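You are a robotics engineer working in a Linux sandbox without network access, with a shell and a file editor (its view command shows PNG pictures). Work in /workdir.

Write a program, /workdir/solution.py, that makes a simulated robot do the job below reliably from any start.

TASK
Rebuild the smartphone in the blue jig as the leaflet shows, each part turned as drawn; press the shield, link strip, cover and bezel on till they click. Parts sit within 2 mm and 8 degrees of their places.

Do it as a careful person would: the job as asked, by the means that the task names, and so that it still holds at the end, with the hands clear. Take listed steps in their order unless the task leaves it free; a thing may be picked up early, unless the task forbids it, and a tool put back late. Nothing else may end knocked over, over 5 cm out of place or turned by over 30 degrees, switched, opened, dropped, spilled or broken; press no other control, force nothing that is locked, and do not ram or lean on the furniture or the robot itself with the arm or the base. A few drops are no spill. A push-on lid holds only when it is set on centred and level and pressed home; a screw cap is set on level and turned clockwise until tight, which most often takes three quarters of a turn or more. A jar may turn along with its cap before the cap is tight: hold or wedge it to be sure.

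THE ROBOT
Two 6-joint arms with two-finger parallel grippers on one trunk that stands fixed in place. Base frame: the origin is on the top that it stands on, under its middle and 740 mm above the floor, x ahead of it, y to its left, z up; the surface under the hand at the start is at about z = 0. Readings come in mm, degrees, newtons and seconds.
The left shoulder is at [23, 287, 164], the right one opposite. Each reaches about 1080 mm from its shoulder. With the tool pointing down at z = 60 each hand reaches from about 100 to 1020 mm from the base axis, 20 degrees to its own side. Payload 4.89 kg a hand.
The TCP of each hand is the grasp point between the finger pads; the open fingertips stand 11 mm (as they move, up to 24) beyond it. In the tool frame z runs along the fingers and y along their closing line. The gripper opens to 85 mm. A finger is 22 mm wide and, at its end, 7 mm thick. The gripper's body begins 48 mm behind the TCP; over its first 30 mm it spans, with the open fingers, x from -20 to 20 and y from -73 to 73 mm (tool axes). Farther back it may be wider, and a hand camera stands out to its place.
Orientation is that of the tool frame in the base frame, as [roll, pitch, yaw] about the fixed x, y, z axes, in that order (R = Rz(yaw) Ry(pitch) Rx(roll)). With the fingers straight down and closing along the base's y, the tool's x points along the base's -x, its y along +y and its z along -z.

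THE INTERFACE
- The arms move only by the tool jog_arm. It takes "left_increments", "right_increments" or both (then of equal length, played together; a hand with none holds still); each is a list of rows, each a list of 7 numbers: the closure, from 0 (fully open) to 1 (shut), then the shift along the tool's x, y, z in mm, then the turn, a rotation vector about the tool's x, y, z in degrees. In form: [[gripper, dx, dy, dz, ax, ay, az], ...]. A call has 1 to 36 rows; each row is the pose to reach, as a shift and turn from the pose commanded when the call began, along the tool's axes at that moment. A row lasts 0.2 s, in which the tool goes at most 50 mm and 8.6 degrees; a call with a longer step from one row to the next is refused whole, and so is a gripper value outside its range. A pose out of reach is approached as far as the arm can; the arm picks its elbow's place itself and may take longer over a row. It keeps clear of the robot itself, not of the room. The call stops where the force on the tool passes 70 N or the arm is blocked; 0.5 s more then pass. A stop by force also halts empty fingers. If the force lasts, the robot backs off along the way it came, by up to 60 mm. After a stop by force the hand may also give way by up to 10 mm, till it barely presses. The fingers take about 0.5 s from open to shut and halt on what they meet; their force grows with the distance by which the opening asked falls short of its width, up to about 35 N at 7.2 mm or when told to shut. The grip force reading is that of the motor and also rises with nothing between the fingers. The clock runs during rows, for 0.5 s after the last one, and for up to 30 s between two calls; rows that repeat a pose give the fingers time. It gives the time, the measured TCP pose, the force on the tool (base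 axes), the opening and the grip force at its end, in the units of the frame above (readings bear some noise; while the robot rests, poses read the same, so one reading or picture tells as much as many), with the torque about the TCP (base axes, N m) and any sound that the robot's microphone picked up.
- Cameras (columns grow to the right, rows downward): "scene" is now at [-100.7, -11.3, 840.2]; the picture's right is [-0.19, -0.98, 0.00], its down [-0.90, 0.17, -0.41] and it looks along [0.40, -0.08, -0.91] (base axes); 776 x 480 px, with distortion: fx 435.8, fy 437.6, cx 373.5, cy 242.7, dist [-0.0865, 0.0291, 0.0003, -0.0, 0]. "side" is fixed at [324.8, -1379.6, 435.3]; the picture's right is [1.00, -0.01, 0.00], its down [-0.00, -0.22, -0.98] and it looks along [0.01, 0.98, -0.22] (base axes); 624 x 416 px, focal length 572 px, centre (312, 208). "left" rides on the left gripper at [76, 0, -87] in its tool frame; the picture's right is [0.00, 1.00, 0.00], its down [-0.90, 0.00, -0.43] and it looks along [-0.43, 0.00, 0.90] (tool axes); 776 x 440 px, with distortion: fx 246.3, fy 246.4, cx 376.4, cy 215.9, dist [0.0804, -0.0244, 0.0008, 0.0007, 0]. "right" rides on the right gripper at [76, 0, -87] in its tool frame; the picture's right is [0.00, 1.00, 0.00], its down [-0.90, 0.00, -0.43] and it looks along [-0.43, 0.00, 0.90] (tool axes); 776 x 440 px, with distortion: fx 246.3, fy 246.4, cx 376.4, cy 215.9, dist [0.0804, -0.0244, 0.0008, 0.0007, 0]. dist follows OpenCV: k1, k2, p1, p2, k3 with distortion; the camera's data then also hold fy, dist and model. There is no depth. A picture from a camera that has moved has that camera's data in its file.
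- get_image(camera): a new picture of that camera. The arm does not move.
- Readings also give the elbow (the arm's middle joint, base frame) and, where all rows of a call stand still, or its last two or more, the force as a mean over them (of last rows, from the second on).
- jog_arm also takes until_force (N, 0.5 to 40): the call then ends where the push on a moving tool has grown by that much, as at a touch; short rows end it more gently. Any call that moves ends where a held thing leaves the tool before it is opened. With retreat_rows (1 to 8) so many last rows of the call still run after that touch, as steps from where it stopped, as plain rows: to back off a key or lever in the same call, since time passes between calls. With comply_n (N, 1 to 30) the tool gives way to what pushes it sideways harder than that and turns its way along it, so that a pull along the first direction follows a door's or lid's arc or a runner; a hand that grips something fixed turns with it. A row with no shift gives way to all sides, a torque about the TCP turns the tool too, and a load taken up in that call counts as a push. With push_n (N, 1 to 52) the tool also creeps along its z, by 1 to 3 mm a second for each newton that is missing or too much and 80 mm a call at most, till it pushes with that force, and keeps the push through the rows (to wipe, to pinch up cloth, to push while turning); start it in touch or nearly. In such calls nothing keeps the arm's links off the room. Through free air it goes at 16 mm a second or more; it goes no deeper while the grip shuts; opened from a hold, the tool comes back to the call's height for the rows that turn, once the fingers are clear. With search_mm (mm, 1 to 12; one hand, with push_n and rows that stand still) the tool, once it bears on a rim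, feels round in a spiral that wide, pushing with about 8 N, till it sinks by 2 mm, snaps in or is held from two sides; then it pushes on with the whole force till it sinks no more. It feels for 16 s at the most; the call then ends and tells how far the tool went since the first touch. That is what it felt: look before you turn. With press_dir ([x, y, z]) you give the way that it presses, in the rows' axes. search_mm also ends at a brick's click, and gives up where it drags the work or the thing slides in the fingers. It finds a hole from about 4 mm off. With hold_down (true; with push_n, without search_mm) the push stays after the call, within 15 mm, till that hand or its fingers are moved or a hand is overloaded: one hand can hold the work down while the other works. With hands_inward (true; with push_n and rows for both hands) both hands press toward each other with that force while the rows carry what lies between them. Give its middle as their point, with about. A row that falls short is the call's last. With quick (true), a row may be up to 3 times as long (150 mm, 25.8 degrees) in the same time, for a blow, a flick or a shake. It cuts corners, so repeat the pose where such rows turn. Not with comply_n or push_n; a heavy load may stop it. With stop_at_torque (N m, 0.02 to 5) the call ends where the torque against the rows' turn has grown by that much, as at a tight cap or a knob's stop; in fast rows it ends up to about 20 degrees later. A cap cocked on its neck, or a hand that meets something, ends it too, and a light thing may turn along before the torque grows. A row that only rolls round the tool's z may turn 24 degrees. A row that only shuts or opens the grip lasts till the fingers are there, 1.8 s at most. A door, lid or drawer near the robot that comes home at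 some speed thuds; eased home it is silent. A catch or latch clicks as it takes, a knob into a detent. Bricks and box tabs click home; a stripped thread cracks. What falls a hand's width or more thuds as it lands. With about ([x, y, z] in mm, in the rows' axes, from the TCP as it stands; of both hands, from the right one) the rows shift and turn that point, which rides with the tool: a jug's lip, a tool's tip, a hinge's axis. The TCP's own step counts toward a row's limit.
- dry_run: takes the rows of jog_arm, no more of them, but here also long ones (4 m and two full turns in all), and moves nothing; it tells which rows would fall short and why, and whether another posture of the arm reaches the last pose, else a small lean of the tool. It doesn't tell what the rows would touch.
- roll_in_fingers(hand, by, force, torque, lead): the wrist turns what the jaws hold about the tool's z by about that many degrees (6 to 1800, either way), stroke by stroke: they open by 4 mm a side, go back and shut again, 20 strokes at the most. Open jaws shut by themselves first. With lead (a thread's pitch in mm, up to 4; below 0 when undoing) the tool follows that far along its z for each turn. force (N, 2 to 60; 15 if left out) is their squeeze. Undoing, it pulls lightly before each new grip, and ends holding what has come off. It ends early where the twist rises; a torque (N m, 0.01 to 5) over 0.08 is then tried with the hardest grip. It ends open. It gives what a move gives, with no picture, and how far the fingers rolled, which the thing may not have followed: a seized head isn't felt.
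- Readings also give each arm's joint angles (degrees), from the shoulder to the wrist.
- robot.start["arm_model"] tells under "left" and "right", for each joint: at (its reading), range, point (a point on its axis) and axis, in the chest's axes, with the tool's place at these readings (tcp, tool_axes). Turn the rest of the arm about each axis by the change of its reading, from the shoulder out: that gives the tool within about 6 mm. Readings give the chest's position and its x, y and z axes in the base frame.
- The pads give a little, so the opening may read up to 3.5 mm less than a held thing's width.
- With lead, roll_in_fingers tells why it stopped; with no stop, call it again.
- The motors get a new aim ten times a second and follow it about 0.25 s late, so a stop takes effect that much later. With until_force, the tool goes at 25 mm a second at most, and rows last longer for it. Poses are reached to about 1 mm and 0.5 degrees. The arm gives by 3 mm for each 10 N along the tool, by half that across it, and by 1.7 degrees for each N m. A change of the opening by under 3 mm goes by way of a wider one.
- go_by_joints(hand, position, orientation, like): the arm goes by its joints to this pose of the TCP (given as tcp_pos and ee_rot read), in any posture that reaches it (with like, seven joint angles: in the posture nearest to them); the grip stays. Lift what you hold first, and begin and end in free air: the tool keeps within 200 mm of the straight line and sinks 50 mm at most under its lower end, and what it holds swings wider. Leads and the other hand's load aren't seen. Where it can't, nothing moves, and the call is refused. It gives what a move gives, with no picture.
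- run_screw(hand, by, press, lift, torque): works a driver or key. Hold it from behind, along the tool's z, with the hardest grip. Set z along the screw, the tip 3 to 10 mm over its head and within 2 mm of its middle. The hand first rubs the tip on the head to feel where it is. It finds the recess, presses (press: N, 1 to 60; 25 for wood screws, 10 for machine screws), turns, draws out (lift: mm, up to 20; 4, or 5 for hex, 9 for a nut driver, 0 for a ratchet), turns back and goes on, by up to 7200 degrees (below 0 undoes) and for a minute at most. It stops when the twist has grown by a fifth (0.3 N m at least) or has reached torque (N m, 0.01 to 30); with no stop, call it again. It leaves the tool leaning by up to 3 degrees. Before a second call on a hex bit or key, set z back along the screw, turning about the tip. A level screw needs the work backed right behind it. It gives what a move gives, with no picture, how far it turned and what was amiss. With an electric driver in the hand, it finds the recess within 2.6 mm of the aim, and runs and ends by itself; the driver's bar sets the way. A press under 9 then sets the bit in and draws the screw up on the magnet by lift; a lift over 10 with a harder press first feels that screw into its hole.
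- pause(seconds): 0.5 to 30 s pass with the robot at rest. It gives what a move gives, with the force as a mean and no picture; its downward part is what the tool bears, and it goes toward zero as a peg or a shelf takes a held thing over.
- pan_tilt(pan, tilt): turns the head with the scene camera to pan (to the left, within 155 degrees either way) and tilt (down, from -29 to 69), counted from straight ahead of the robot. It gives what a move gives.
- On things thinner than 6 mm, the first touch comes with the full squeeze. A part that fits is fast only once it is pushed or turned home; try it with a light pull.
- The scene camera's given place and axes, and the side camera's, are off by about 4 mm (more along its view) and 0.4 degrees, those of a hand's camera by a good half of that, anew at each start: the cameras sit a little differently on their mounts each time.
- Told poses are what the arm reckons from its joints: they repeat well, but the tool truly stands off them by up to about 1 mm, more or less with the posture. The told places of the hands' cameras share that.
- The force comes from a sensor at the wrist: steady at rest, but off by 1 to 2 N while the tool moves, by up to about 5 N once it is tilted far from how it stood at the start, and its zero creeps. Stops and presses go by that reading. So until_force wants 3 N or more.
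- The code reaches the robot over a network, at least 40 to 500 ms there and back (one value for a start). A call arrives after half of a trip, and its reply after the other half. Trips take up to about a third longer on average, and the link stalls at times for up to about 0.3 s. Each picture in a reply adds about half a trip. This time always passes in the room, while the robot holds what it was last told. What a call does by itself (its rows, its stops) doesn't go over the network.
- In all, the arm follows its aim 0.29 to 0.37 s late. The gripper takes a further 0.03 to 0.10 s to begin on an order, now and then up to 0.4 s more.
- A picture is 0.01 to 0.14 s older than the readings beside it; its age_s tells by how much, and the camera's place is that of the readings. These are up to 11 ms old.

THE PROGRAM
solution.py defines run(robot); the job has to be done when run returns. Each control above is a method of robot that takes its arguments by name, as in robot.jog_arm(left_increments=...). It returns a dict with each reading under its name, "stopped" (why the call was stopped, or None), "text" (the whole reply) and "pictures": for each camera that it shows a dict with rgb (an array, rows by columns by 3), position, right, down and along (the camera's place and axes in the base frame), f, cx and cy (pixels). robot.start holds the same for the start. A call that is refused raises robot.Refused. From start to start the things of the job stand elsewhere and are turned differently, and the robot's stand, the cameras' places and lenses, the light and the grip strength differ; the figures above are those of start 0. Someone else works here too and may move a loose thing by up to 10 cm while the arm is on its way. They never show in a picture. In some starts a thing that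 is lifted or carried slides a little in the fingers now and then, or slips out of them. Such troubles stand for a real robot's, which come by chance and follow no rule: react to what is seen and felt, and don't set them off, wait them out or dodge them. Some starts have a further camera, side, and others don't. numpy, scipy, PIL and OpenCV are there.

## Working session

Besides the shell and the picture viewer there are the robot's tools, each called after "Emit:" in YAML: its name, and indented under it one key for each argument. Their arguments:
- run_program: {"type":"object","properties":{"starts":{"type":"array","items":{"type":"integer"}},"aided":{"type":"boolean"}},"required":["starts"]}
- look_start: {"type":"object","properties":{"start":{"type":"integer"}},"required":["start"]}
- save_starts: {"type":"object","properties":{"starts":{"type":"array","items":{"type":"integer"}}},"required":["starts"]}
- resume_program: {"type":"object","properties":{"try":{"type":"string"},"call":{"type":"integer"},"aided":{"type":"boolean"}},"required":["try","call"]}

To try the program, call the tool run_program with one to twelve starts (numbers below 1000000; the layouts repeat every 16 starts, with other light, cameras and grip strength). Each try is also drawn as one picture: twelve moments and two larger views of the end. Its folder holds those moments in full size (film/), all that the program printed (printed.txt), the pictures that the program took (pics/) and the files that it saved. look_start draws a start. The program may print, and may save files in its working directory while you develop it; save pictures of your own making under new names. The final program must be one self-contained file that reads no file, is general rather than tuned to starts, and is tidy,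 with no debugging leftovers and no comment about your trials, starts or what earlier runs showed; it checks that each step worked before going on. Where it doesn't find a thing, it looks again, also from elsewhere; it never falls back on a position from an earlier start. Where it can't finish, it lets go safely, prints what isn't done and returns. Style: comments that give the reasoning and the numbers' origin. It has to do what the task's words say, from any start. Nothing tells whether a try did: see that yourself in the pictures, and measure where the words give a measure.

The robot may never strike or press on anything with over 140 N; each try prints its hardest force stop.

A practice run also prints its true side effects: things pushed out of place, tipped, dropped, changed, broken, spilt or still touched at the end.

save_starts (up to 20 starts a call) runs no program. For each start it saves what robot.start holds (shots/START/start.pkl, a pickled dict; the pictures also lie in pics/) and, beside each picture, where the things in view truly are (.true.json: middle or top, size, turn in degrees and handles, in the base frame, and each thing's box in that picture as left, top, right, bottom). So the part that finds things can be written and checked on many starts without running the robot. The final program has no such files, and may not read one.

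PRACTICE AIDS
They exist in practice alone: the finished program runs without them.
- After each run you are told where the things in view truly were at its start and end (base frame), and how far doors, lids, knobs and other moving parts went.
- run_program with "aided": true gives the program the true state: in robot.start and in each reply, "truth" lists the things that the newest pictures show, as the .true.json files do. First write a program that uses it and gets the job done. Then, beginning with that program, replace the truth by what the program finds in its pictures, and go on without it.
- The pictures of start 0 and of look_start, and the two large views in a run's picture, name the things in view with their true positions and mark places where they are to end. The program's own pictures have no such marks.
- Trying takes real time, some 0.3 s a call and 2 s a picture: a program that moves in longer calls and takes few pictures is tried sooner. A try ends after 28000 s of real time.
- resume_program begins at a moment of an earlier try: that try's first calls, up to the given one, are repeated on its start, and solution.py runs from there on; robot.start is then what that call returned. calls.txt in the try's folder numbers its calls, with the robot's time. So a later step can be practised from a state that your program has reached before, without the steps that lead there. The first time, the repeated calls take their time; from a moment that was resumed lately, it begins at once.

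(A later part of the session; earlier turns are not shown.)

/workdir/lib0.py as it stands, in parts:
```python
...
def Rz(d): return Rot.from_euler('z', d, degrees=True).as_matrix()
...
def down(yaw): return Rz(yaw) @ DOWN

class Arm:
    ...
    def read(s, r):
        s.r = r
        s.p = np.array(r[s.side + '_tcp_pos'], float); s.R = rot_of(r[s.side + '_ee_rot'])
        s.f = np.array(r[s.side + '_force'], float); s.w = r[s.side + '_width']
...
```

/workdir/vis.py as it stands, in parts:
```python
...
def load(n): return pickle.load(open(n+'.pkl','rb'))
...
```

```bash
cd /workdir; cat runs/004_start0/printed.txt | cut -c1-400 | head -62
```

```text
go 1.6 [399.9, 200.3, 330.0] [-179.9, 0.2, -179.9] [0.0, -0.1, 0.1] 85.1 0.2 None
go 4.8 [168.4, -79.6, 79.9] [179.9, 0.1, -179.9] [0.4, 0.1, 0.4] 85.1 0.0 None
pause 6.0 [168.7, -79.6, 79.8] [-180.0, 0.0, -179.9] [0.4, 0.3, 0.2] 85.1 0.1 None
pause 7.1 [168.7, -79.6, 79.8] [-180.0, 0.0, -179.9] [0.6, 0.2, 0.3] 85.1 0.1 None
pause 8.2 [168.7, -79.6, 79.8] [-180.0, 0.0, -179.9] [0.6, 0.1, 0.4] 85.1 0.0 None
[0.3, 0, 0] 9.2 [168.7, -79.6, 79.8] [-180.0, 0.0, -179.9] [0.7, 0.2, 0.4] 85.1 0.0 None
  pause 10.3 [168.7, -79.6, 79.8] [-180.0, 0.0, -179.9] [0.4, 0.2, 0.5] 85.1 0.1 None
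[0.3, 0, 0] 11.4 [167.8, -79.5, 80.0] [-180.0, 0.0, -179.9] [0.5, 0.0, 0.4] 85.1 0.0 None
  pause 12.6 [167.8, -79.5, 80.0] [-180.0, 0.0, -179.9] [0.2, -0.1, 0.2] 85.1 0.1 None
[0, 0.3, 0] 13.5 [167.8, -79.5, 80.0] [-180.0, 0.0, -179.9] [0.6, -0.1, 0.2] 85.1 0.0 None
  pause 14.7 [167.8, -79.5, 80.0] [-180.0, 0.0, -179.9] [0.4, -0.2, 0.2] 85.1 0.0 None
[0, 0, 0.3] 15.7 [167.8, -79.5, 80.0] [-180.0, 0.0, -179.9] [0.4, -0.4, 0.3] 85.1 0.0 None
  pause 16.8 [167.8, -79.5, 80.0] [-180.0, 0.0, -179.9] [0.3, -0.2, 0.1] 85.1 0.2 None
[-0.1, 0, 0] 17.8 [167.8, -79.5, 80.0] [-180.0, 0.0, -179.9] [0.1, -0.3, 0.0] 85.1 0.0 None
  pause 18.9 [167.8, -79.5, 80.0] [-180.0, 0.0, -179.9] [0.2, -0.1, 0.2] 85.1 0.0 None
[5, 0, 0] 19.9 [163.1, -79.4, 80.0] [-180.0, 0.0, -179.9] [0.5, 0.1, -0.2] 85.1 0.1 None
  pause 21.0 [163.2, -79.4, 79.9] [-180.0, 0.0, -179.9] [0.6, 0.1, 0.3] 85.1 0.2 None
[0, 0, 0] 22.0 [163.2, -79.4, 79.9] [-180.0, 0.0, -179.9] [0.5, -0.1, 0.2] 85.1 0.1 None
  pause 23.2 [163.2, -79.4, 79.9] [-180.0, 0.0, -179.9] [0.5, -0.2, 0.0] 85.1 0.0 None
[0, -5, 0] 24.2 [163.3, -83.9, 79.8] [-180.0, 0.0, -179.9] [0.1, 0.1, 0.3] 85.1 0.0 None
  pause 25.3 [163.4, -83.9, 79.7] [-180.0, 0.0, -179.9] [0.1, 0.1, 0.0] 85.1 0.0 None
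g0 26.3 [163.4, -83.9, 79.7] [-180.0, 0.0, -179.9] [0.1, 0.2, 0.1] 85.1 0.0 None
  at 28.6 [169.4, -80.3, 30.4] [179.9, 0.0, 179.6] [0.2, -0.2, 0.4] 85.1 0.2 None
  touch 35.9 [169.4, -80.6, 11.0] [180.0, 0.0, 179.6] [0.3, 0.0, 0.8] 85.1 0.5 stopped in row 32 (left hand): the force on the tool changed by as much as was asked; the commanded pose now lies on the row's line, as far along as the tool got
  pause 37.0 [169.4, -80.6, 11.0] [179.9, 0.0, 179.6] [0.3, 0.4, 0.6] 85.1 0.3 None
  more 38.4 [169.4, -80.7, 11.0] [180.0, 0.0, 179.6] [0.1, 0.6, 3.1] 85.1 0.0 None
  more 39.8 [169.4, -80.7, 10.9] [180.0, 0.0, 179.6] [-0.4, 1.5, 5.8] 85.5 0.2 None
  more 41.2 [169.4, -80.7, 10.9] [180.0, 0.0, 179.6] [-0.5, 2.1, 8.5] 85.5 0.5 None
  less 42.6 [169.4, -80.7, 10.9] [180.0, 0.0, 179.6] [-0.1, 1.6, 6.0] 85.5 0.3 None
  less 44.0 [169.4, -80.7, 11.0] [180.0, 0.0, 179.6] [0.2, 1.0, 3.6] 85.1 0.1 None
  less 45.4 [169.4, -80.7, 11.0] [179.9, 0.0, 179.6] [0.1, 0.0, 0.8] 85.1 0.3 None
  less 46.8 [169.6, -80.7, 11.9] [179.9, 0.0, 179.6] [0.3, -0.3, 0.3] 85.1 0.0 None
  less 48.2 [169.5, -80.8, 12.9] [179.9, 0.0, 179.6] [0.4, -0.1, 0.2] 85.1 0.0 None
g0.15 50.4 [170.2, -79.6, 34.9] [179.9, 0.0, -179.9] [0.3, 0.2, -0.4] 72.3 0.1 None
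  at 52.5 [170.2, -79.8, 29.8] [179.9, 0.0, -179.9] [0.0, -0.1, 0.5] 72.3 0.1 None
  touch 58.2 [170.1, -79.7, 15.6] [180.0, 0.0, -179.9] [0.0, -0.2, 1.0] 72.3 0.1 stopped in row 24 (left hand): the force on the tool changed by as much as was asked; the commanded pose now lies on the row's line, as far along as the tool got
  pause 59.3 [170.1, -79.8, 15.6] [180.0, 0.0, -179.9] [0.0, -0.5, 0.9] 72.3 0.3 None
g0.3 61.5 [170.4, -79.6, 35.1] [180.0, 0.0, -179.9] [0.4, -0.1, 0.0] 59.1 0.2 None
  at 63.7 [168.9, -80.7, 29.8] [180.0, 0.0, -179.9] [0.3, -0.2, 0.5] 59.1 0.0 None
  touch 68.4 [168.9, -80.7, 19.1] [180.0, 0.0, -179.9] [0.2, 0.2, 0.7] 59.1 0.1 stopped in row 19 (left hand): the force on the tool changed by as much as was asked; the commanded pose now lies on the row's line, as far along as the tool got
  pause 69.5 [168.9, -80.7, 19.2] [180.0, 0.0, -179.9] [0.1, 0.1, 0.6] 59.1 0.0 None
g0.45 71.8 [170.0, -79.6, 35.0] [180.0, 0.0, 179.6] [0.3, 0.2, -0.2] 47.2 0.1 None
  at 74.0 [170.0, -79.9, 30.0] [180.0, 0.0, -179.9] [0.0, -0.1, 0.2] 47.2 0.0 None
  touch 78.0 [170.2, -80.1, 21.4] [180.0, 0.0, -179.9] [0.3, -0.4, 1.1] 47.2 0.2 stopped in row 16 (left hand): the force on the tool changed by as much as was asked; the commanded pose now lies on the row's line, as far along as the tool got
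  pause 79.1 [170.2, -80.1, 21.4] [180.0, 0.0, -179.9] [0.3, -0.1, 0.9] 47.2 0.1 None
g0.6 81.3 [170.2, -79.9, 35.1] [-179.9, 0.0, -179.9] [0.2, -0.3, -0.3] 34.3 0.2 None
  at 83.4 [170.4, -79.9, 29.8] [-179.9, 0.0, -179.9] [0.1, -0.3, 0.2] 34.3 0.0 None
  touch 87.1 [170.3, -80.1, 23.0] [180.0, 0.0, -179.9] [0.3, 0.1, 1.0] 34.3 0.3 stopped in row 14 (left hand): the force on the tool changed by as much as was asked; the commanded pose now lies on the row's line, as far along as the tool got
  pause 88.2 [170.3, -80.1, 23.0] [180.0, 0.0, -179.9] [0.1, 0.0, 0.7] 34.3 0.1 None
g0.7 90.4 [169.3, -79.8, 35.3] [-179.9, 0.0, -179.9] [0.2, -0.1, -0.3] 25.1 0.1 None
  at 92.6 [170.9, -80.2, 30.0] [-180.0, 0.0, 179.6] [0.1, -0.1, 0.1] 25.1 0.1 None
  touch 95.7 [170.7, -80.3, 23.8] [-180.0, 0.0, 179.6] [0.3, 0.1, 0.7] 25.7 0.1 stopped in row 11 (left hand): the force on the tool changed by as much as was asked; the commanded pose now lies on the row's line, as far along as the tool got
  pause 96.8 [170.7, -80.3, 23.9] [-180.0, 0.0, 179.6] [0.2, 0.1, 0.5] 25.7 0.1 None
g0.8 99.0 [169.6, -79.8, 34.7] [180.0, 0.0, -179.9] [0.1, 0.2, -0.1] 17.2 0.3 None
  at 101.2 [170.1, -80.0, 30.1] [180.0, 0.0, -179.9] [-0.1, 0.0, 0.4] 17.2 0.1 None
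  touch 104.4 [170.5, -80.0, 24.2] [180.0, 0.0, -179.9] [0.1, 0.1, 0.9] 17.5 0.2 stopped in row 12 (left hand): the force on the tool changed by as much as was asked; the commanded pose now lies on the row's line, as far along as the tool got
  pause 105.5 [170.5, -80.0, 24.2] [180.0, 0.0, -179.9] [0.2, 0.1, 0.4] 17.5 0.5 None
g0.9 107.8 [169.4, -79.7, 35.0] [180.0, 0.0, -179.9] [0.0, -0.3, -0.5] 8.9 0.1 None
  at 109.9 [170.6, -79.9, 29.9] [-179.9, 0.0, -179.9] [-0.1, -0.1, 0.2] 8.9 0.1 None
  touch 112.9 [170.6, -80.4, 24.3] [180.0, 0.0, -179.9] [-0.2, 0.1, 0.5] 8.9 0.1 stopped in row 11 (left hand): the force on the tool changed by as much as was asked; the commanded pose now lies on the row's line, as far along as the tool got
  pause 114.1 [170.6, -80.4, 24.3] [-179.9, 0.0, -179.9] [-0.2, 0.0, 0.1] 8.9 0.0 None
g1.0 116.2 [169.5, -79.9, 34.7] [-180.0, 0.0, 179.6] [0.1, -0.2, -0.5] 0.0 28.4 None
```

```bash
cd /workdir; cat lib0.py > solution.py; cat >> solution.py <<'EOF'

def run(robot):
    L = Arm(robot, 'left')
    C = [L.p.copy(), L.R.copy()]
    log = []
    def path(pts, tag, R=None):
        R = C[1] if R is None else R
        rows = []
        a = Rot.from_matrix(C[1].T @ R).as_rotvec(degrees=True)
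        for i, p in enumerate(pts): rows.append([0.8, *map(float, C[1].T @ (np.array(p) - C[0])), *map(float, a * (i + 1) / len(pts))])
        r = robot.jog_arm(left_increments=rows); L.read(r); C[0] = np.array(pts[-1], float); C[1] = R
        e = Rot.from_matrix(L.R @ C[1].T).as_rotvec(degrees=True)
        log.append((tag, C[0].copy(), L.p.copy(), e, r['left_joint angles']))
        return r
    line = lambda p, n: [C[0] + (np.array(p) - C[0]) * (k + 1) / n for k in range(n)]
    path(line([400, 100, 330], 5), 'go', down(0))
    P = np.array([320, -80, 70.])
    path(line(P, 10), 'go')
    for ax in range(3):
        for s in [1] * 10 + [-1] * 16 + [1] * 6:
            path([C[0] + 0.2 * s * np.eye(3)[ax]], f'ax{ax}')
    for s in [1] * 8 + [-1] * 12 + [1] * 4: path([C[0]], 'yaw', Rz(0.1 * s) @ C[1])
    rng = np.random.default_rng(0)
    for k in range(12):
        Q = P + rng.uniform(-2, 2, 3)
        path(line(Q + [0, 0, 10], 1) + [Q + [0, 0, 5], Q], 'down')
    for k in range(12):
        Q = P + rng.uniform(-2, 2, 3)
        path([Q + np.array([1, 1, 1]) * a * (-1) ** i for i, a in enumerate([2, 1.6, 1.3, 1, .8, .6, .45, .3, .15, 0])], 'dither')
    for k in range(12):
        Q = P + rng.uniform(-2, 2, 3)
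        path([Q + np.array([np.cos(i * 1.3), np.sin(i * 1.3), np.cos(i * 1.7)]) * a for i, a in enumerate(np.linspace(2, 0, 16))], 'spiral')
    for k in range(6):
        r = path(line(P + rng.uniform(-20, 20, 3), 3), 'pic', down(rng.uniform(-10, 10)))
        q = robot.get_image(camera='left'); p = q['pictures']['left']
        print(list(q)[:5], r['left_tcp_pos'], q.get('left_tcp_pos'), q.get('left_ee_rot'), L.R.T @ (p['position'] - L.p), L.R.T @ p['along'], L.R.T @ p['right'])
    pickle.dump(log, open('log.pkl', 'wb'))
EOF
```

```text
(no output)
```

Emit:
run_program:
  starts: [0]

```text
start 0: the program ran to its end; ended at 234 s after 170 calls; force stops 0; side effects: none; picture: runs/005_start0/film.png
truly, at the start (base frame, mm): large camera middle [285.0, 204.0, 16.0], turned -56.0 degrees; small camera middle [219.0, 167.0, 16.0], turned -60.0 degrees; selfie camera middle [255.0, 123.0, 15.0], turned -56.0 degrees; flash module middle [283.0, 74.0, 15.0], turned -65.0 degrees; earpiece middle [340.0, 107.0, 15.0], turned -59.0 degrees; loudspeaker middle [231.0, -352.0, 15.0], turned -82.0 degrees; headphone socket middle [252.0, -278.0, 15.0], turned -88.0 degrees; flat battery middle [372.0, -245.0, 15.0], turned -81.0 degrees; charging board middle [185.0, -291.0, 15.0], turned -84.0 degrees; logic board middle [313.0, 155.0, 15.0], turned -56.0 degrees; sim tray middle [161.0, 58.0, 14.0], turned -60.0 degrees; steel shield middle [229.0, 43.0, 14.0], turned -60.0 degrees; link strip middle [278.0, -226.0, 14.0], turned -85.0 degrees; back cover middle [345.0, -342.0, 15.0], turned -85.0 degrees; camera bezel middle [148.0, 126.0, 15.0], turned -60.0 degrees; smartphone leaflet middle [589.0, -69.0, 133.0], turned -100.0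 degrees
truly, at the end (base frame, mm): large camera middle [285.0, 204.0, 16.0], turned -56.0 degrees; small camera middle [219.0, 167.0, 16.0], turned -60.0 degrees; selfie camera middle [255.0, 123.0, 15.0], turned -56.0 degrees; flash module middle [283.0, 74.0, 15.0], turned -65.0 degrees; earpiece middle [340.0, 107.0, 15.0], turned -59.0 degrees; vibration motor middle [306.0, -273.0, 15.0], turned -86.0 degrees; loudspeaker middle [231.0, -352.0, 15.0], turned -82.0 degrees; headphone socket middle [252.0, -278.0, 15.0], turned -88.0 degrees; flat battery middle [372.0, -245.0, 15.0], turned -81.0 degrees; charging board middle [185.0, -291.0, 15.0], turned -84.0 degrees; logic board middle [313.0, 155.0, 15.0], turned -56.0 degrees; sim tray middle [161.0, 58.0, 14.0], turned -60.0 degrees; steel shield middle [229.0, 43.0, 14.0], turned -60.0 degrees; link strip middle [278.0, -226.0, 14.0], turned -85.0 degrees; back cover middle [345.0, -342.0, 15.0], turned -85.0 degrees; camera bezel middle [148.0, 126.0, 15.0], turned -60.0 degrees
['stopped', 'text', 'taken', 'pictures'] [302.1, -71.0, 74.7] None None [ 76.77276167   1.32975242 -86.60245276] [-0.43243185 -0.00164224  0.90160424] [-0.00110407  0.9999108   0.00135483]
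['stopped', 'text', 'taken', 'pictures'] [328.8, -99.5, 80.4] None None [ 75.95091454   0.88425537 -87.06616262] [-4.31776815e-01 -8.25038736e-04  9.01947715e-01] [8.55364504e-04 1.00000219e+00 1.34682652e-03]
['stopped', 'text', 'taken', 'pictures'] [337.0, -97.4, 83.7] None None [ 76.04851657   1.11276787 -86.66559222] [-0.43131291 -0.00161401  0.90214715] [-5.66388803e-04  1.00002752e+00  1.54438990e-03]
['stopped', 'text', 'taken', 'pictures'] [313.5, -83.0, 88.5] None None [ 76.28977832   1.11365435 -86.60207559] [-4.31745226e-01 -2.14444845e-04  9.02001748e-01] [-9.71228097e-05  9.99984213e-01  1.54699423e-04]
['stopped', 'text', 'taken', 'pictures'] [310.3, -90.0, 85.7] None None [ 76.35567578   1.08663545 -86.5       ] [-0.43132625 -0.00146596  0.9022    ] [-1.15815376e-03  1.00001487e+00  1.00000000e-03]
['stopped', 'text', 'taken', 'pictures'] [304.7, -88.1, 73.3] None None [ 76.23978821   1.4793886  -86.66461852] [-0.432021   -0.00268668  0.90194404] [-0.00165376  1.00002124  0.00214248]
```

```bash
cd /workdir; python3 -c "
import pickle,numpy as np
L=pickle.load(open('runs/005_start0/log.pkl','rb'))
for ax in range(3):
    S=[l for l in L if l[0]==f'ax{ax}']
    print('cmd ',' '.join(f'{l[1][ax]-[320,-80,70][ax]:4.1f}' for l in S))
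    for j in range(3): print('xyz'[j],'  ',' '.join(f'{l[2][j]-[320,-80,70][j]:4.1f}' for l in S))
print('yaw err',[round(float(l[3][2]),1) for l in L if l[0]=='yaw'])
for t in ('go','down','dither','spiral','pic'):
    S=[l for l in L if l[0]==t]; E=np.array([np.r_[l[2]-l[1],l[3]] for l in S]); print(t,E.mean(0).round(2),E.std(0).round(2))
"
```

```text
cmd   0.2  0.4  0.6  0.8  1.0  1.2  1.4  1.6  1.8  2.0  1.8  1.6  1.4  1.2  1.0  0.8  0.6  0.4  0.2  0.0 -0.2 -0.4 -0.6 -0.8 -1.0 -1.2 -1.0 -0.8 -0.6 -0.4 -0.2  0.0
x    -0.2 -0.2 -0.2  0.8  0.7  0.7  0.7  1.8  1.7  1.7  1.7  1.7  1.7  1.7  0.7  0.7  0.7  0.7  0.7 -0.1 -0.1 -0.1 -0.1 -0.1 -1.3 -1.2 -1.2 -1.2 -1.2 -0.3 -0.4 -0.4
y    -0.3 -0.3 -0.4 -0.6 -0.6 -0.6 -0.6  0.1  0.0  0.0  0.0  0.0  0.0  0.0  0.3  0.3  0.3  0.3  0.3  0.4  0.5  0.5  0.5  0.5 -0.3 -0.2 -0.2 -0.2 -0.2 -0.4 -0.4 -0.4
z    -0.1 -0.1 -0.1 -0.1 -0.1 -0.1 -0.1 -0.1 -0.2 -0.2 -0.2 -0.2 -0.2 -0.2 -0.1 -0.1 -0.1 -0.1 -0.1 -0.1 -0.1 -0.1 -0.1 -0.1 -0.3 -0.3 -0.3 -0.3 -0.3 -0.3 -0.3 -0.3
cmd   0.2  0.4  0.6  0.8  1.0  1.2  1.4  1.6  1.8  2.0  1.8  1.6  1.4  1.2  1.0  0.8  0.6  0.4  0.2  0.0 -0.2 -0.4 -0.6 -0.8 -1.0 -1.2 -1.0 -0.8 -0.6 -0.4 -0.2  0.0
x    -0.4  0.2  0.1  0.1  0.1  0.1  0.1  0.2  0.2  0.2  0.2  0.2  0.2  0.2 -0.3 -0.2 -0.2 -0.2 -0.2 -0.2 -0.2 -0.2 -0.2 -0.7 -0.6 -0.6 -0.6 -0.6 -0.6 -0.6 -0.3 -0.4
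y    -0.4  0.5  0.5  0.5  0.5  0.5  0.5  1.6  1.6  1.6  1.6  1.6  1.5  1.5  0.9  1.0  1.0  0.9 -0.1 -0.1 -0.1 -0.1 -0.1 -1.0 -1.0 -1.0 -1.0 -1.0 -1.0 -1.0 -0.1 -0.1
z    -0.3 -0.5 -0.5 -0.6 -0.6 -0.6 -0.5 -0.4 -0.4 -0.4 -0.4 -0.4 -0.4 -0.4  0.5  0.4  0.4  0.4  0.1  0.1  0.1  0.1  0.1  0.1  0.1  0.1  0.1  0.1  0.1  0.1  0.4  0.4
cmd   0.2  0.4  0.6  0.8  1.0  1.2  1.4  1.6  1.8  2.0  1.8  1.6  1.4  1.2  1.0  0.8  0.6  0.4  0.2  0.0 -0.2 -0.4 -0.6 -0.8 -1.0 -1.2 -1.0 -0.8 -0.6 -0.4 -0.2  0.0
x    -0.4 -0.4 -0.4 -0.4 -0.4 -0.4 -0.4 -0.4 -0.4 -0.4 -0.4 -0.4 -0.4 -0.4 -0.4 -0.4 -0.4 -0.4 -0.3 -0.3 -0.3 -0.3 -0.3 -0.3 -0.2 -0.3 -0.3 -0.3 -0.2 -0.5 -0.5 -0.4
y    -0.1 -0.1 -0.1 -0.1 -0.1 -0.1 -0.1  0.0  0.0  0.0  0.0  0.0  0.0 -0.1 -0.1 -0.1 -0.1 -0.1  0.0  0.0  0.0  0.0  0.0  0.0 -0.1 -0.1 -0.1 -0.1 -0.1 -0.2 -0.2 -0.2
z     0.4  0.4  1.0  1.0  1.0  1.0  1.0  1.9  1.9  1.9  1.9  1.9  1.9  1.0  1.0  1.0  1.0  1.0 -0.1 -0.1 -0.1 -0.1 -0.1 -0.1 -1.2 -1.2 -1.2 -1.2 -1.2 -0.2 -0.3 -0.3
yaw err [0.0, -0.1, -0.2, -0.3, 0.1, -0.0, -0.1, -0.2, -0.1, -0.0, 0.1, 0.2, -0.2, -0.1, 0.0, 0.1, 0.2, -0.3, -0.1, -0.0, -0.1, -0.2, -0.3, 0.1]
go [-0.2   0.25 -0.3   0.   -0.05  0.1 ] [0.   0.25 0.1  0.   0.05 0.  ]
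down [-0.26 -0.09  0.06 -0.    0.03  0.1 ] [0.29 0.14 0.22 0.   0.05 0.  ]
dither [0.09 0.03 0.12 0.   0.   0.1 ] [0.2  0.19 0.18 0.   0.   0.  ]
spiral [-0.15 -0.13  0.05  0.    0.    0.1 ] [0.26 0.26 0.21 0.   0.   0.  ]
pic [-0.04  0.    0.02  0.02  0.05 -0.05] [0.26 0.25 0.12 0.09 0.05 0.08]
```

```bash
cd /workdir; cat > truth.py <<'EOF'
import json, numpy as np, os
def truth(i):
    T={}
    for c in ['scene','side','left','right']:
        f=f'/workdir/shots/{i}/pics/000_{c}.true.json'
        if os.path.exists(f):
            for t in json.load(open(f))['things']: T[t['name']]=t
    return T
EOF
python3 -c "
from truth import *
import pickle
for i in range(16):
    T=truth(i); s=[]
    for n,t in T.items():
        c=np.array(t['centre'][:2]); rl=np.linalg.norm(c-[60,420]); rr=np.linalg.norm(c-[60,-420])
        if min(rl,rr)<255: s.append(f'{n.split()[0]}({c[0]:.0f},{c[1]:.0f}) r{min(rl,rr):.0f}')
    lf=T.get('smartphone leaflet'); d=pickle.load(open(f'shots/{i}/start.pkl','rb'))
    print(i,T['logic board']['yaw'],T['back cover']['yaw'],lf and (lf['centre'][:2],lf['yaw']),[n for n in T if n in('smartphone frame','parts rest')],'; '.join(s), d['arm_model']['right']['point'][0], T['logic board']['foot_top_z'])
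"
python3 -c "
import cv2, numpy as np
ims=[cv2.resize(cv2.imread(f'/workdir/shots/{i}/pics/000_scene.png'),None,fx=0.5,fy=0.5,interpolation=cv2.INTER_AREA) for i in range(8,16)]
cv2.imwrite('/workdir/tmp/a.png',np.vstack([np.hstack(ims[:4]),np.hstack(ims[4:])]))"
```

```text
0 -56.0 -85.0 ([589.0, -69.0], -100.0) [] loudspeaker(231,-352) r184; headphone(252,-278) r239; charging(185,-291) r180 [60.0, -420.0, 0.0] [13.0, 17.0]
1 -89.0 -113.0 None [] loudspeaker(201,-271) r205 [60.0, -420.0, 0.0] [13.0, 17.0]
2 -86.0 -77.0 None [] loudspeaker(144,-293) r152; headphone(155,-217) r224; charging(90,-238) r184; back(255,-268) r247; camera(129,188) r242 [60.0, -420.0, 0.0] [13.0, 17.0]
3 -99.0 -98.0 None [] loudspeaker(208,-327) r175; headphone(246,-260) r245; charging(177,-256) r201 [60.0, -420.0, 0.0] [13.0, 17.0]
4 -84.0 -78.0 ([530.0, -96.0], -88.0) [] small(201,223) r242; loudspeaker(214,-308) r190; headphone(227,-232) r251; charging(162,-251) r197; camera(119,219) r209 [60.0, -420.0, 0.0] [13.0, 17.0]
5 -84.0 -71.0 None [] loudspeaker(230,-308) r204; charging(171,-259) r196 [60.0, -420.0, 0.0] [13.0, 17.0]
6 -86.0 -106.0 None [] loudspeaker(220,-322) r188; charging(200,-248) r222 [60.0, -420.0, 0.0] [13.0, 17.0]
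7 -60.0 -62.0 ([610.0, -125.0], -91.0) [] loudspeaker(277,-353) r227; headphone(268,-276) r253; charging(211,-313) r185 [60.0, -420.0, 0.0] [13.0, 17.0]
8 -63.0 -68.0 ([567.0, -29.0], -87.0) [] loudspeaker(124,-286) r148; headphone(123,-209) r220; charging(62,-240) r180; back(230,-243) r245 [60.0, -420.0, 0.0] [13.0, 17.0]
9 -87.0 -105.0 ([565.0, -55.0], -92.0) [] loudspeaker(93,-248) r175; headphone(138,-186) r247; charging(71,-174) r246; back(203,-277) r202 [60.0, -420.0, 0.0] [13.0, 17.0]
10 -82.0 -93.0 None [] loudspeaker(269,-293) r245; camera(178,195) r254 [60.0, -420.0, 0.0] [13.0, 17.0]
11 -93.0 -91.0 ([540.0, 21.0], -99.0) [] loudspeaker(171,-273) r184; charging(132,-206) r226; camera(196,243) r223 [60.0, -420.0, 0.0] [13.0, 17.0]
12 -79.0 -72.0 ([555.0, -56.0], -88.0) [] loudspeaker(229,-314) r199; headphone(233,-237) r252; charging(170,-263) r192 [60.0, -420.0, 0.0] [13.0, 17.0]
13 -78.0 -91.0 None [] loudspeaker(207,-274) r207; charging(168,-207) r239 [60.0, -420.0, 0.0] [13.0, 17.0]
14 -92.0 -98.0 None [] loudspeaker(213,-269) r215; charging(183,-198) r254 [60.0, -420.0, 0.0] [13.0, 17.0]
15 -101.0 -82.0 ([561.0, -33.0], -91.0) [] loudspeaker(176,-278) r183; charging(128,-218) r213; camera(231,242) r247 [60.0, -420.0, 0.0] [13.0, 17.0]
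```

View /workdir/tmp/a.png

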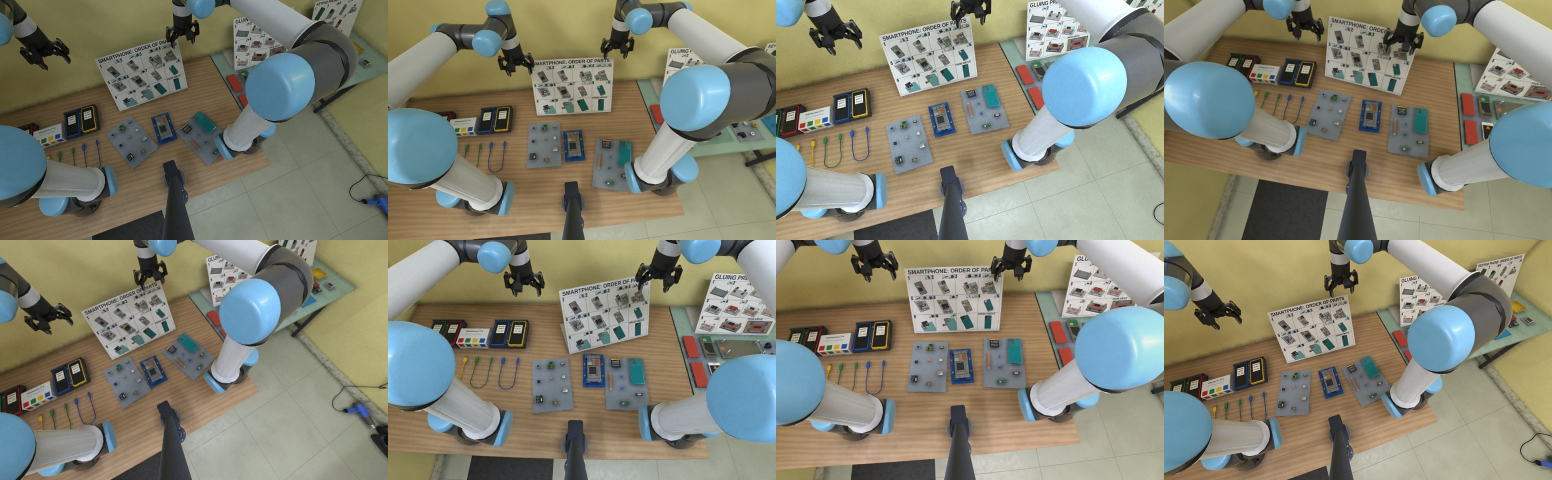

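```bash
cd /workdir; python3 -c "
import pickle,numpy as np
L=pickle.load(open('runs/005_start0/log.pkl','rb'))
S=[l for l in L if l[0] in('down','dither','spiral','ax0','ax1','ax2')]
P=np.array([l[2] for l in S])-[320,-80,70]
keep=[0]+[i for i in range(1,len(P)) if np.linalg.norm(P[i]-P[i-1])>0.3]; P=P[keep]; print(len(P))
g=np.arange(-2.5,2.51,0.04); K=np.stack(np.meshgrid(g,g,g[g>=-0.01],indexing='ij'),-1).reshape(-1,3); K=K[np.linalg.norm(K,axis=1)>0.6]
A=np.concatenate([abs(np.exp(2j*np.pi*k@P.T).mean(1)) for k in np.array_split(K,50)])
got=[]
for i in np.argsort(-A)[:3000]:
    if all(min(np.linalg.norm(K[i]-q),np.linalg.norm(K[i]+q))>0.3 for q in got): got.append(K[i]); print(K[i].round(2),A[i].round(2))
    if len(got)>6: break
for l in L:
    if l[0]=='yaw': print(l[2]-l[1],l[3].round(2),l[4])
" | head -24
```

```text
55
[-0.18 -0.9   0.86] 0.46
[-0.78  2.5   0.78] 0.43
[-1.38 -0.98  1.94] 0.43
[ 0.86 -0.18  0.1 ] 0.42
[0.94 2.5  1.26] 0.41
[-1.7   2.38  1.66] 0.41
[1.02 1.78 0.58] 0.41
[-0.4 -0.2 -0.3] [-0. -0.  0.] [48.8, 20.1, 0.0, 109.7, 129.9, 89.9, 48.9]
[-0.4 -0.2 -0.3] [-0.  -0.  -0.1] [48.8, 20.1, 0.0, 109.7, 129.9, 90.0, 48.9]
[-0.5 -0.2 -0.3] [-0.  -0.  -0.2] [48.8, 20.1, 0.0, 109.7, 129.9, 90.0, 48.9]
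[-0.4 -0.2 -0.3] [-0.  -0.  -0.3] [48.8, 20.1, 0.0, 109.7, 129.9, 90.0, 48.9]
[-0.5 -0.2 -0.3] [-0.  -0.   0.1] [48.8, 20.1, 0.0, 109.7, 129.9, 89.9, 49.4]
[-0.5 -0.2 -0.3] [-0. -0. -0.] [48.8, 20.1, 0.0, 109.7, 129.9, 89.9, 49.4]
[-0.5 -0.2 -0.3] [-0.  -0.  -0.1] [48.8, 20.1, 0.0, 109.7, 129.9, 89.9, 49.4]
[-0.5 -0.2 -0.3] [-0.  -0.  -0.2] [48.8, 20.1, 0.0, 109.7, 129.9, 90.0, 49.4]
[-0.5 -0.2 -0.3] [-0.  -0.  -0.1] [48.8, 20.1, 0.0, 109.7, 129.9, 89.9, 49.4]
[-0.5 -0.2 -0.3] [-0. -0. -0.] [48.8, 20.1, 0.0, 109.7, 129.9, 90.0, 49.4]
[-0.5 -0.2 -0.3] [-0.  -0.   0.1] [48.8, 20.1, 0.0, 109.7, 129.9, 90.0, 49.4]
[-0.5 -0.2 -0.3] [-0.  -0.   0.2] [48.8, 20.1, 0.0, 109.7, 129.9, 89.9, 49.4]
[-0.5 -0.2 -0.3] [ 0.   0.  -0.2] [48.8, 20.1, 0.0, 109.7, 129.9, 89.9, 48.9]
[-0.5 -0.2 -0.4] [ 0.   0.  -0.1] [48.8, 20.1, 0.0, 109.7, 129.9, 89.9, 48.9]
[-0.5 -0.2 -0.3] [0. 0. 0.] [48.8, 20.1, 0.0, 109.7, 129.9, 89.9, 48.9]
[-0.5 -0.2 -0.3] [0.  0.  0.1] [48.8, 20.1, 0.0, 109.7, 129.9, 89.9, 48.9]
```

```bash
cd /workdir; python3 -c "
import pickle,numpy as np
L=pickle.load(open('runs/005_start0/log.pkl','rb'))
prev=None
for l in L:
    if l[0] in('ax0','ax1','ax2') and (prev is None or np.linalg.norm(l[2]-prev)>0.3): print(l[0],(l[1]-[320,-80,70]).round(1),(l[2]-[320,-80,70]).round(1),l[3].round(1),l[4])
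    prev=l[2]
for l in L:
    if l[0] in('down',): print(l[0],(l[1]-[320,-80,70]).round(1),(l[2]-l[1]).round(1),l[3].round(1),l[4])
"; cat lib0.py > solution.py; cat >> solution.py <<'EOF'

def run(robot):
    L = Arm(robot, 'left')
    C = [L.p.copy(), L.R.copy()]
    def path(pts, tag=None, R=None):
        R = C[1] if R is None else R
        rows = []
        a = Rot.from_matrix(C[1].T @ R).as_rotvec(degrees=True)
        for i, p in enumerate(pts): rows.append([0.8, *map(float, C[1].T @ (np.array(p) - C[0])), *map(float, a * (i + 1) / len(pts))])
        r = robot.jog_arm(left_increments=rows); L.read(r); C[0] = np.array(pts[-1], float); C[1] = R
        if tag: print(tag, (C[0] - P).round(2), (L.p - C[0]).round(1), r['left_ee_rot'])
        return r
    line = lambda p, n: [C[0] + (np.array(p) - C[0]) * (k + 1) / n for k in range(n)]
    P = np.array([320, -80, 70.])
    path(line([400, 100, 330], 5), None, down(0))
    path(line(P, 10), 'go')
    for d in ([0, 0, 4], [0, 0, 4], [0, 0, 4], [4, 0, 0], [4, 0, 0], [0, 4, 0], [0, 4, 0], [-4, 0, 0]):
        path([P + d, P + d, P, P, P], f'same{d}')
    for k in range(8):
        Q = P + [0.1 * k, 0, 0]
        path([Q + [0, 0, 4], Q + [0, 0, 4], Q, Q, Q], f'shift')
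    for k in range(4):
        path([P + [0, 0, 4], P + [0, 0, 4], P], f'nohold')
        print('   ', robot.pause(seconds=2)['left_tcp_pos'] - P)
    for k in range(4): path([P + [0, 0, 4], P + [0, 0, 4]] + [P] * 12, f'longhold')
    for k in range(4): path([P + [0, 0, z] for z in np.linspace(4, 0, 12)], f'slow')
EOF
```

```text
ax0 [0.2 0.  0. ] [-0.2 -0.3 -0.1] [-0.  -0.   0.1] [48.8, 20.2, 0.0, 109.6, 129.8, 89.9, 48.9]
ax0 [0.8 0.  0. ] [ 0.8 -0.6 -0.1] [-0.  -0.   0.1] [48.7, 20.2, 0.0, 109.5, 129.8, 89.9, 48.8]
ax0 [1.6 0.  0. ] [ 1.8  0.1 -0.1] [-0.1 -0.   0.1] [48.6, 20.2, 0.0, 109.6, 129.8, 89.9, 48.7]
ax0 [1. 0. 0.] [ 0.7  0.3 -0.1] [-0.  -0.   0.1] [48.7, 20.2, 0.0, 109.7, 129.9, 90.0, 48.7]
ax0 [0. 0. 0.] [-0.1  0.4 -0.1] [-0.  -0.   0.1] [48.7, 20.1, 0.0, 109.8, 129.9, 90.0, 48.8]
ax0 [-1.  0.  0.] [-1.3 -0.3 -0.3] [-0.  -0.   0.1] [48.9, 20.1, 0.0, 109.8, 129.9, 90.0, 48.9]
ax0 [-0.4  0.   0. ] [-0.3 -0.4 -0.3] [-0.  -0.   0.1] [48.8, 20.2, 0.0, 109.7, 129.9, 89.9, 48.9]
ax1 [0.  0.4 0. ] [ 0.2  0.5 -0.5] [-0.1 -0.   0.1] [48.7, 20.1, 0.0, 109.8, 129.9, 89.9, 48.8]
ax1 [0.  1.6 0. ] [ 0.2  1.6 -0.4] [-0.1 -0.   0.1] [48.6, 20.0, 0.0, 109.9, 130.0, 89.9, 48.7]
ax1 [0. 1. 0.] [-0.3  0.9  0.5] [-0.  -0.   0.1] [48.7, 20.0, 0.0, 109.8, 129.8, 90.0, 48.8]
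ax1 [0.  0.2 0. ] [-0.2 -0.1  0.1] [-0.  -0.   0.1] [48.8, 20.1, 0.0, 109.7, 129.8, 90.0, 48.8]
ax1 [ 0.  -0.8  0. ] [-0.7 -1.   0.1] [-0.  -0.   0.1] [48.9, 20.2, 0.0, 109.6, 129.8, 90.0, 48.9]
ax1 [ 0.  -0.2  0. ] [-0.3 -0.1  0.4] [-0.  -0.   0.1] [48.8, 20.1, 0.0, 109.7, 129.8, 89.9, 48.8]
ax2 [0.  0.  0.6] [-0.4 -0.1  1. ] [-0.  -0.   0.1] [48.8, 20.0, 0.0, 109.7, 129.7, 90.0, 48.8]
ax2 [0.  0.  1.6] [-0.4  0.   1.9] [-0.  -0.   0.1] [48.8, 19.9, 0.0, 109.6, 129.6, 90.0, 48.9]
ax2 [0.  0.  1.2] [-0.4 -0.1  1. ] [-0.  -0.   0.1] [48.8, 20.0, 0.0, 109.7, 129.7, 90.0, 48.9]
ax2 [0.  0.  0.2] [-0.3  0.  -0.1] [-0.  -0.   0.1] [48.8, 20.1, 0.0, 109.7, 129.9, 90.0, 48.9]
ax2 [ 0.  0. -1.] [-0.2 -0.1 -1.2] [-0.  -0.   0.1] [48.8, 20.2, 0.0, 109.8, 130.0, 90.0, 48.9]
ax2 [ 0.   0.  -0.4] [-0.5 -0.2 -0.2] [-0.  -0.   0.1] [48.8, 20.1, 0.0, 109.7, 129.9, 90.0, 48.9]
down [ 0.5 -0.9 -1.8] [-0.5 -0.3  0.4] [0.  0.  0.1] [48.8, 20.4, 0.0, 109.6, 129.9, 89.9, 48.9]
down [-1.9  1.3  1.7] [-0.1 -0.2 -0.3] [-0.   0.1  0.1] [48.8, 19.8, 0.0, 109.9, 129.7, 89.9, 48.9]
down [0.4 0.9 0.2] [-0.1 -0.2 -0.3] [-0.   0.1  0.1] [48.7, 20.1, 0.0, 109.7, 129.8, 89.9, 48.7]
down [ 1.7  1.3 -2. ] [-0.2  0.   0.4] [0.  0.  0.1] [48.5, 20.2, 0.0, 109.8, 130.1, 89.9, 48.6]
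down [ 1.4 -1.9  0.9] [-0.6 -0.2 -0. ] [0.  0.  0.1] [48.8, 20.3, 0.0, 109.3, 129.6, 89.9, 48.9]
down [-1.3  1.5  0.2] [-0.3 -0.1 -0.1] [0.  0.  0.1] [48.8, 19.9, 0.0, 110.0, 129.9, 89.9, 48.9]
down [-0.8 -0.3 -1.9] [-0.6 -0.1  0.3] [0.  0.  0.1] [48.9, 20.3, 0.0, 109.8, 130.1, 89.9, 48.9]
down [-1.5  0.7  0.6] [-0.7  0.2  0.1] [0.  0.  0.1] [48.8, 19.9, 0.0, 109.9, 129.8, 89.9, 48.9]
down [ 0.5 -0.5  2. ] [ 0.2 -0.   0. ] [-0.   0.1  0.1] [48.7, 20.0, 0.0, 109.4, 129.5, 89.9, 48.8]
down [1.9 0.7 0.6] [ 0.1  0.1 -0.1] [-0.   0.1  0.1] [48.5, 20.1, 0.0, 109.6, 129.7, 89.9, 48.6]
down [ 0.8 -0.4 -1.5] [-0.2 -0.3  0.2] [0.  0.  0.1] [48.8, 20.4, 0.0, 109.6, 129.9, 89.9, 48.8]
down [ 0.9  0.1 -0.8] [-0.1 -0.1  0.1] [0.  0.  0.1] [48.7, 20.2, 0.0, 109.7, 129.9, 89.9, 48.7]
```

Emit:
run_program:
  starts: [0]

```text
start 0: the program ran to its end; ended at 77 s after 34 calls; force stops 0; side effects: none; picture: runs/006_start0/film.png
truly, at the start (base frame, mm): large camera middle [285.0, 204.0, 16.0], turned -56.0 degrees; small camera middle [219.0, 167.0, 16.0], turned -60.0 degrees; selfie camera middle [255.0, 123.0, 15.0], turned -56.0 degrees; flash module middle [283.0, 74.0, 15.0], turned -65.0 degrees; earpiece middle [340.0, 107.0, 15.0], turned -59.0 degrees; loudspeaker middle [231.0, -352.0, 15.0], turned -82.0 degrees; headphone socket middle [252.0, -278.0, 15.0], turned -88.0 degrees; flat battery middle [372.0, -245.0, 15.0], turned -81.0 degrees; charging board middle [185.0, -291.0, 15.0], turned -84.0 degrees; logic board middle [313.0, 155.0, 15.0], turned -56.0 degrees; sim tray middle [161.0, 58.0, 14.0], turned -60.0 degrees; steel shield middle [229.0, 43.0, 14.0], turned -60.0 degrees; link strip middle [278.0, -226.0, 14.0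], turned -85.0 degrees; back cover middle [345.0, -342.0, 15.0], turned -85.0 degrees; camera bezel middle [148.0, 126.0, 15.0], turned -60.0 degrees; smartphone leaflet middle [589.0, -69.0, 133.0], turned -100.0 degrees
truly, at the end (base frame, mm): large camera middle [285.0, 204.0, 16.0], turned -56.0 degrees; small camera middle [219.0, 167.0, 16.0], turned -60.0 degrees; selfie camera middle [255.0, 123.0, 15.0], turned -56.0 degrees; flash module middle [283.0, 74.0, 15.0], turned -65.0 degrees; earpiece middle [340.0, 107.0, 15.0], turned -59.0 degrees; loudspeaker middle [231.0, -352.0, 15.0], turned -82.0 degrees; headphone socket middle [252.0, -278.0, 15.0], turned -88.0 degrees; flat battery middle [372.0, -245.0, 15.0], turned -81.0 degrees; charging board middle [185.0, -291.0, 15.0], turned -84.0 degrees; logic board middle [313.0, 155.0, 15.0], turned -56.0 degrees; sim tray middle [161.0, 58.0, 14.0], turned -60.0 degrees; steel shield middle [229.0, 43.0, 14.0], turned -60.0 degrees; link strip middle [278.0, -226.0, 14.0], turned -85.0 degrees; back cover middle [345.0, -342.0, 15.0], turned -85.0 degrees; camera bezel middle [148.0, 126.0, 15.0], turned -60.0 degrees; smartphone frame middle [327.0, -80.0, 23.0], turned -90.0 degrees
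go [0. 0. 0.] [-0.2  0.  -0.2] [-180.0, 0.0, -179.9]
same[0, 0, 4] [0. 0. 0.] [-0.4 -0.4 -0.1] [-180.0, 0.0, -179.9]
same[0, 0, 4] [0. 0. 0.] [-0.5 -0.3 -0.2] [-180.0, 0.0, -179.9]
same[0, 0, 4] [0. 0. 0.] [-0.6 -0.3  0. ] [-180.0, 0.0, -179.9]
same[4, 0, 0] [0. 0. 0.] [-0.3 -0.1 -0.2] [-180.0, 0.0, -179.9]
same[4, 0, 0] [0. 0. 0.] [-0.2 -0.1 -0.2] [-180.0, 0.0, -179.9]
same[0, 4, 0] [0. 0. 0.] [-0.2  0.2 -0.3] [-180.0, 0.0, -179.9]
same[0, 4, 0] [0. 0. 0.] [ 0.1  0.1 -0.3] [-180.0, 0.0, -179.9]
same[-4, 0, 0] [0. 0. 0.] [ 0.2 -0.1 -0.3] [-180.0, 0.0, -179.9]
shift [0. 0. 0.] [ 0.1  0.  -0.1] [-180.0, 0.0, -179.9]
shift [0.1 0.  0. ] [-0.1  0.  -0.3] [-180.0, 0.0, -179.9]
shift [0.2 0.  0. ] [-0.2 -0.1  0.1] [-180.0, 0.0, -179.9]
shift [0.3 0.  0. ] [-0.3 -0.1 -0.1] [-180.0, 0.0, -179.9]
shift [0.4 0.  0. ] [-0.5  0.   0. ] [-180.0, 0.0, -179.9]
shift [0.5 0.  0. ] [-0.6  0.  -0.2] [-180.0, 0.0, -179.9]
shift [0.6 0.  0. ] [0.1 0.  0.1] [-180.0, 0.0, -179.9]
shift [0.7 0.  0. ] [-0.1  0.   0. ] [-180.0, 0.0, -179.9]
nohold [0. 0. 0.] [-0.2 -0.3  0.4] [-180.0, 0.0, -179.9]
    [-0.2 -0.3  0.4]
nohold [0. 0. 0.] [-0.1 -0.3 -0.1] [-180.0, 0.0, -179.9]
    [-0.1 -0.3 -0.1]
nohold [0. 0. 0.] [-0.2 -0.4  0.4] [-180.0, 0.0, -179.9]
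    [-0.1 -0.4  0.4]
nohold [0. 0. 0.] [-0.2 -0.4  0.1] [-180.0, 0.0, -179.9]
    [-0.2 -0.4  0.1]
longhold [0. 0. 0.] [-0.2 -0.4  0. ] [-180.0, 0.0, -179.9]
longhold [0. 0. 0.] [-0.2 -0.4 -0.1] [-180.0, 0.0, -179.9]
longhold [0. 0. 0.] [-0.2 -0.5  0.4] [-180.0, 0.0, -179.9]
longhold [0. 0. 0.] [-0.2 -0.6 -0.1] [-180.0, 0.0, -179.9]
slow [0. 0. 0.] [-0.3 -0.5  0.7] [-180.0, 0.0, -179.9]
slow [0. 0. 0.] [-0.4 -0.5  0.5] [-180.0, 0.0, -179.9]
slow [0. 0. 0.] [-0.5 -0.5  0.3] [-180.0, 0.0, -179.9]
slow [0. 0. 0.] [-0.5 -0.5  0.1] [-180.0, 0.0, -179.9]
```

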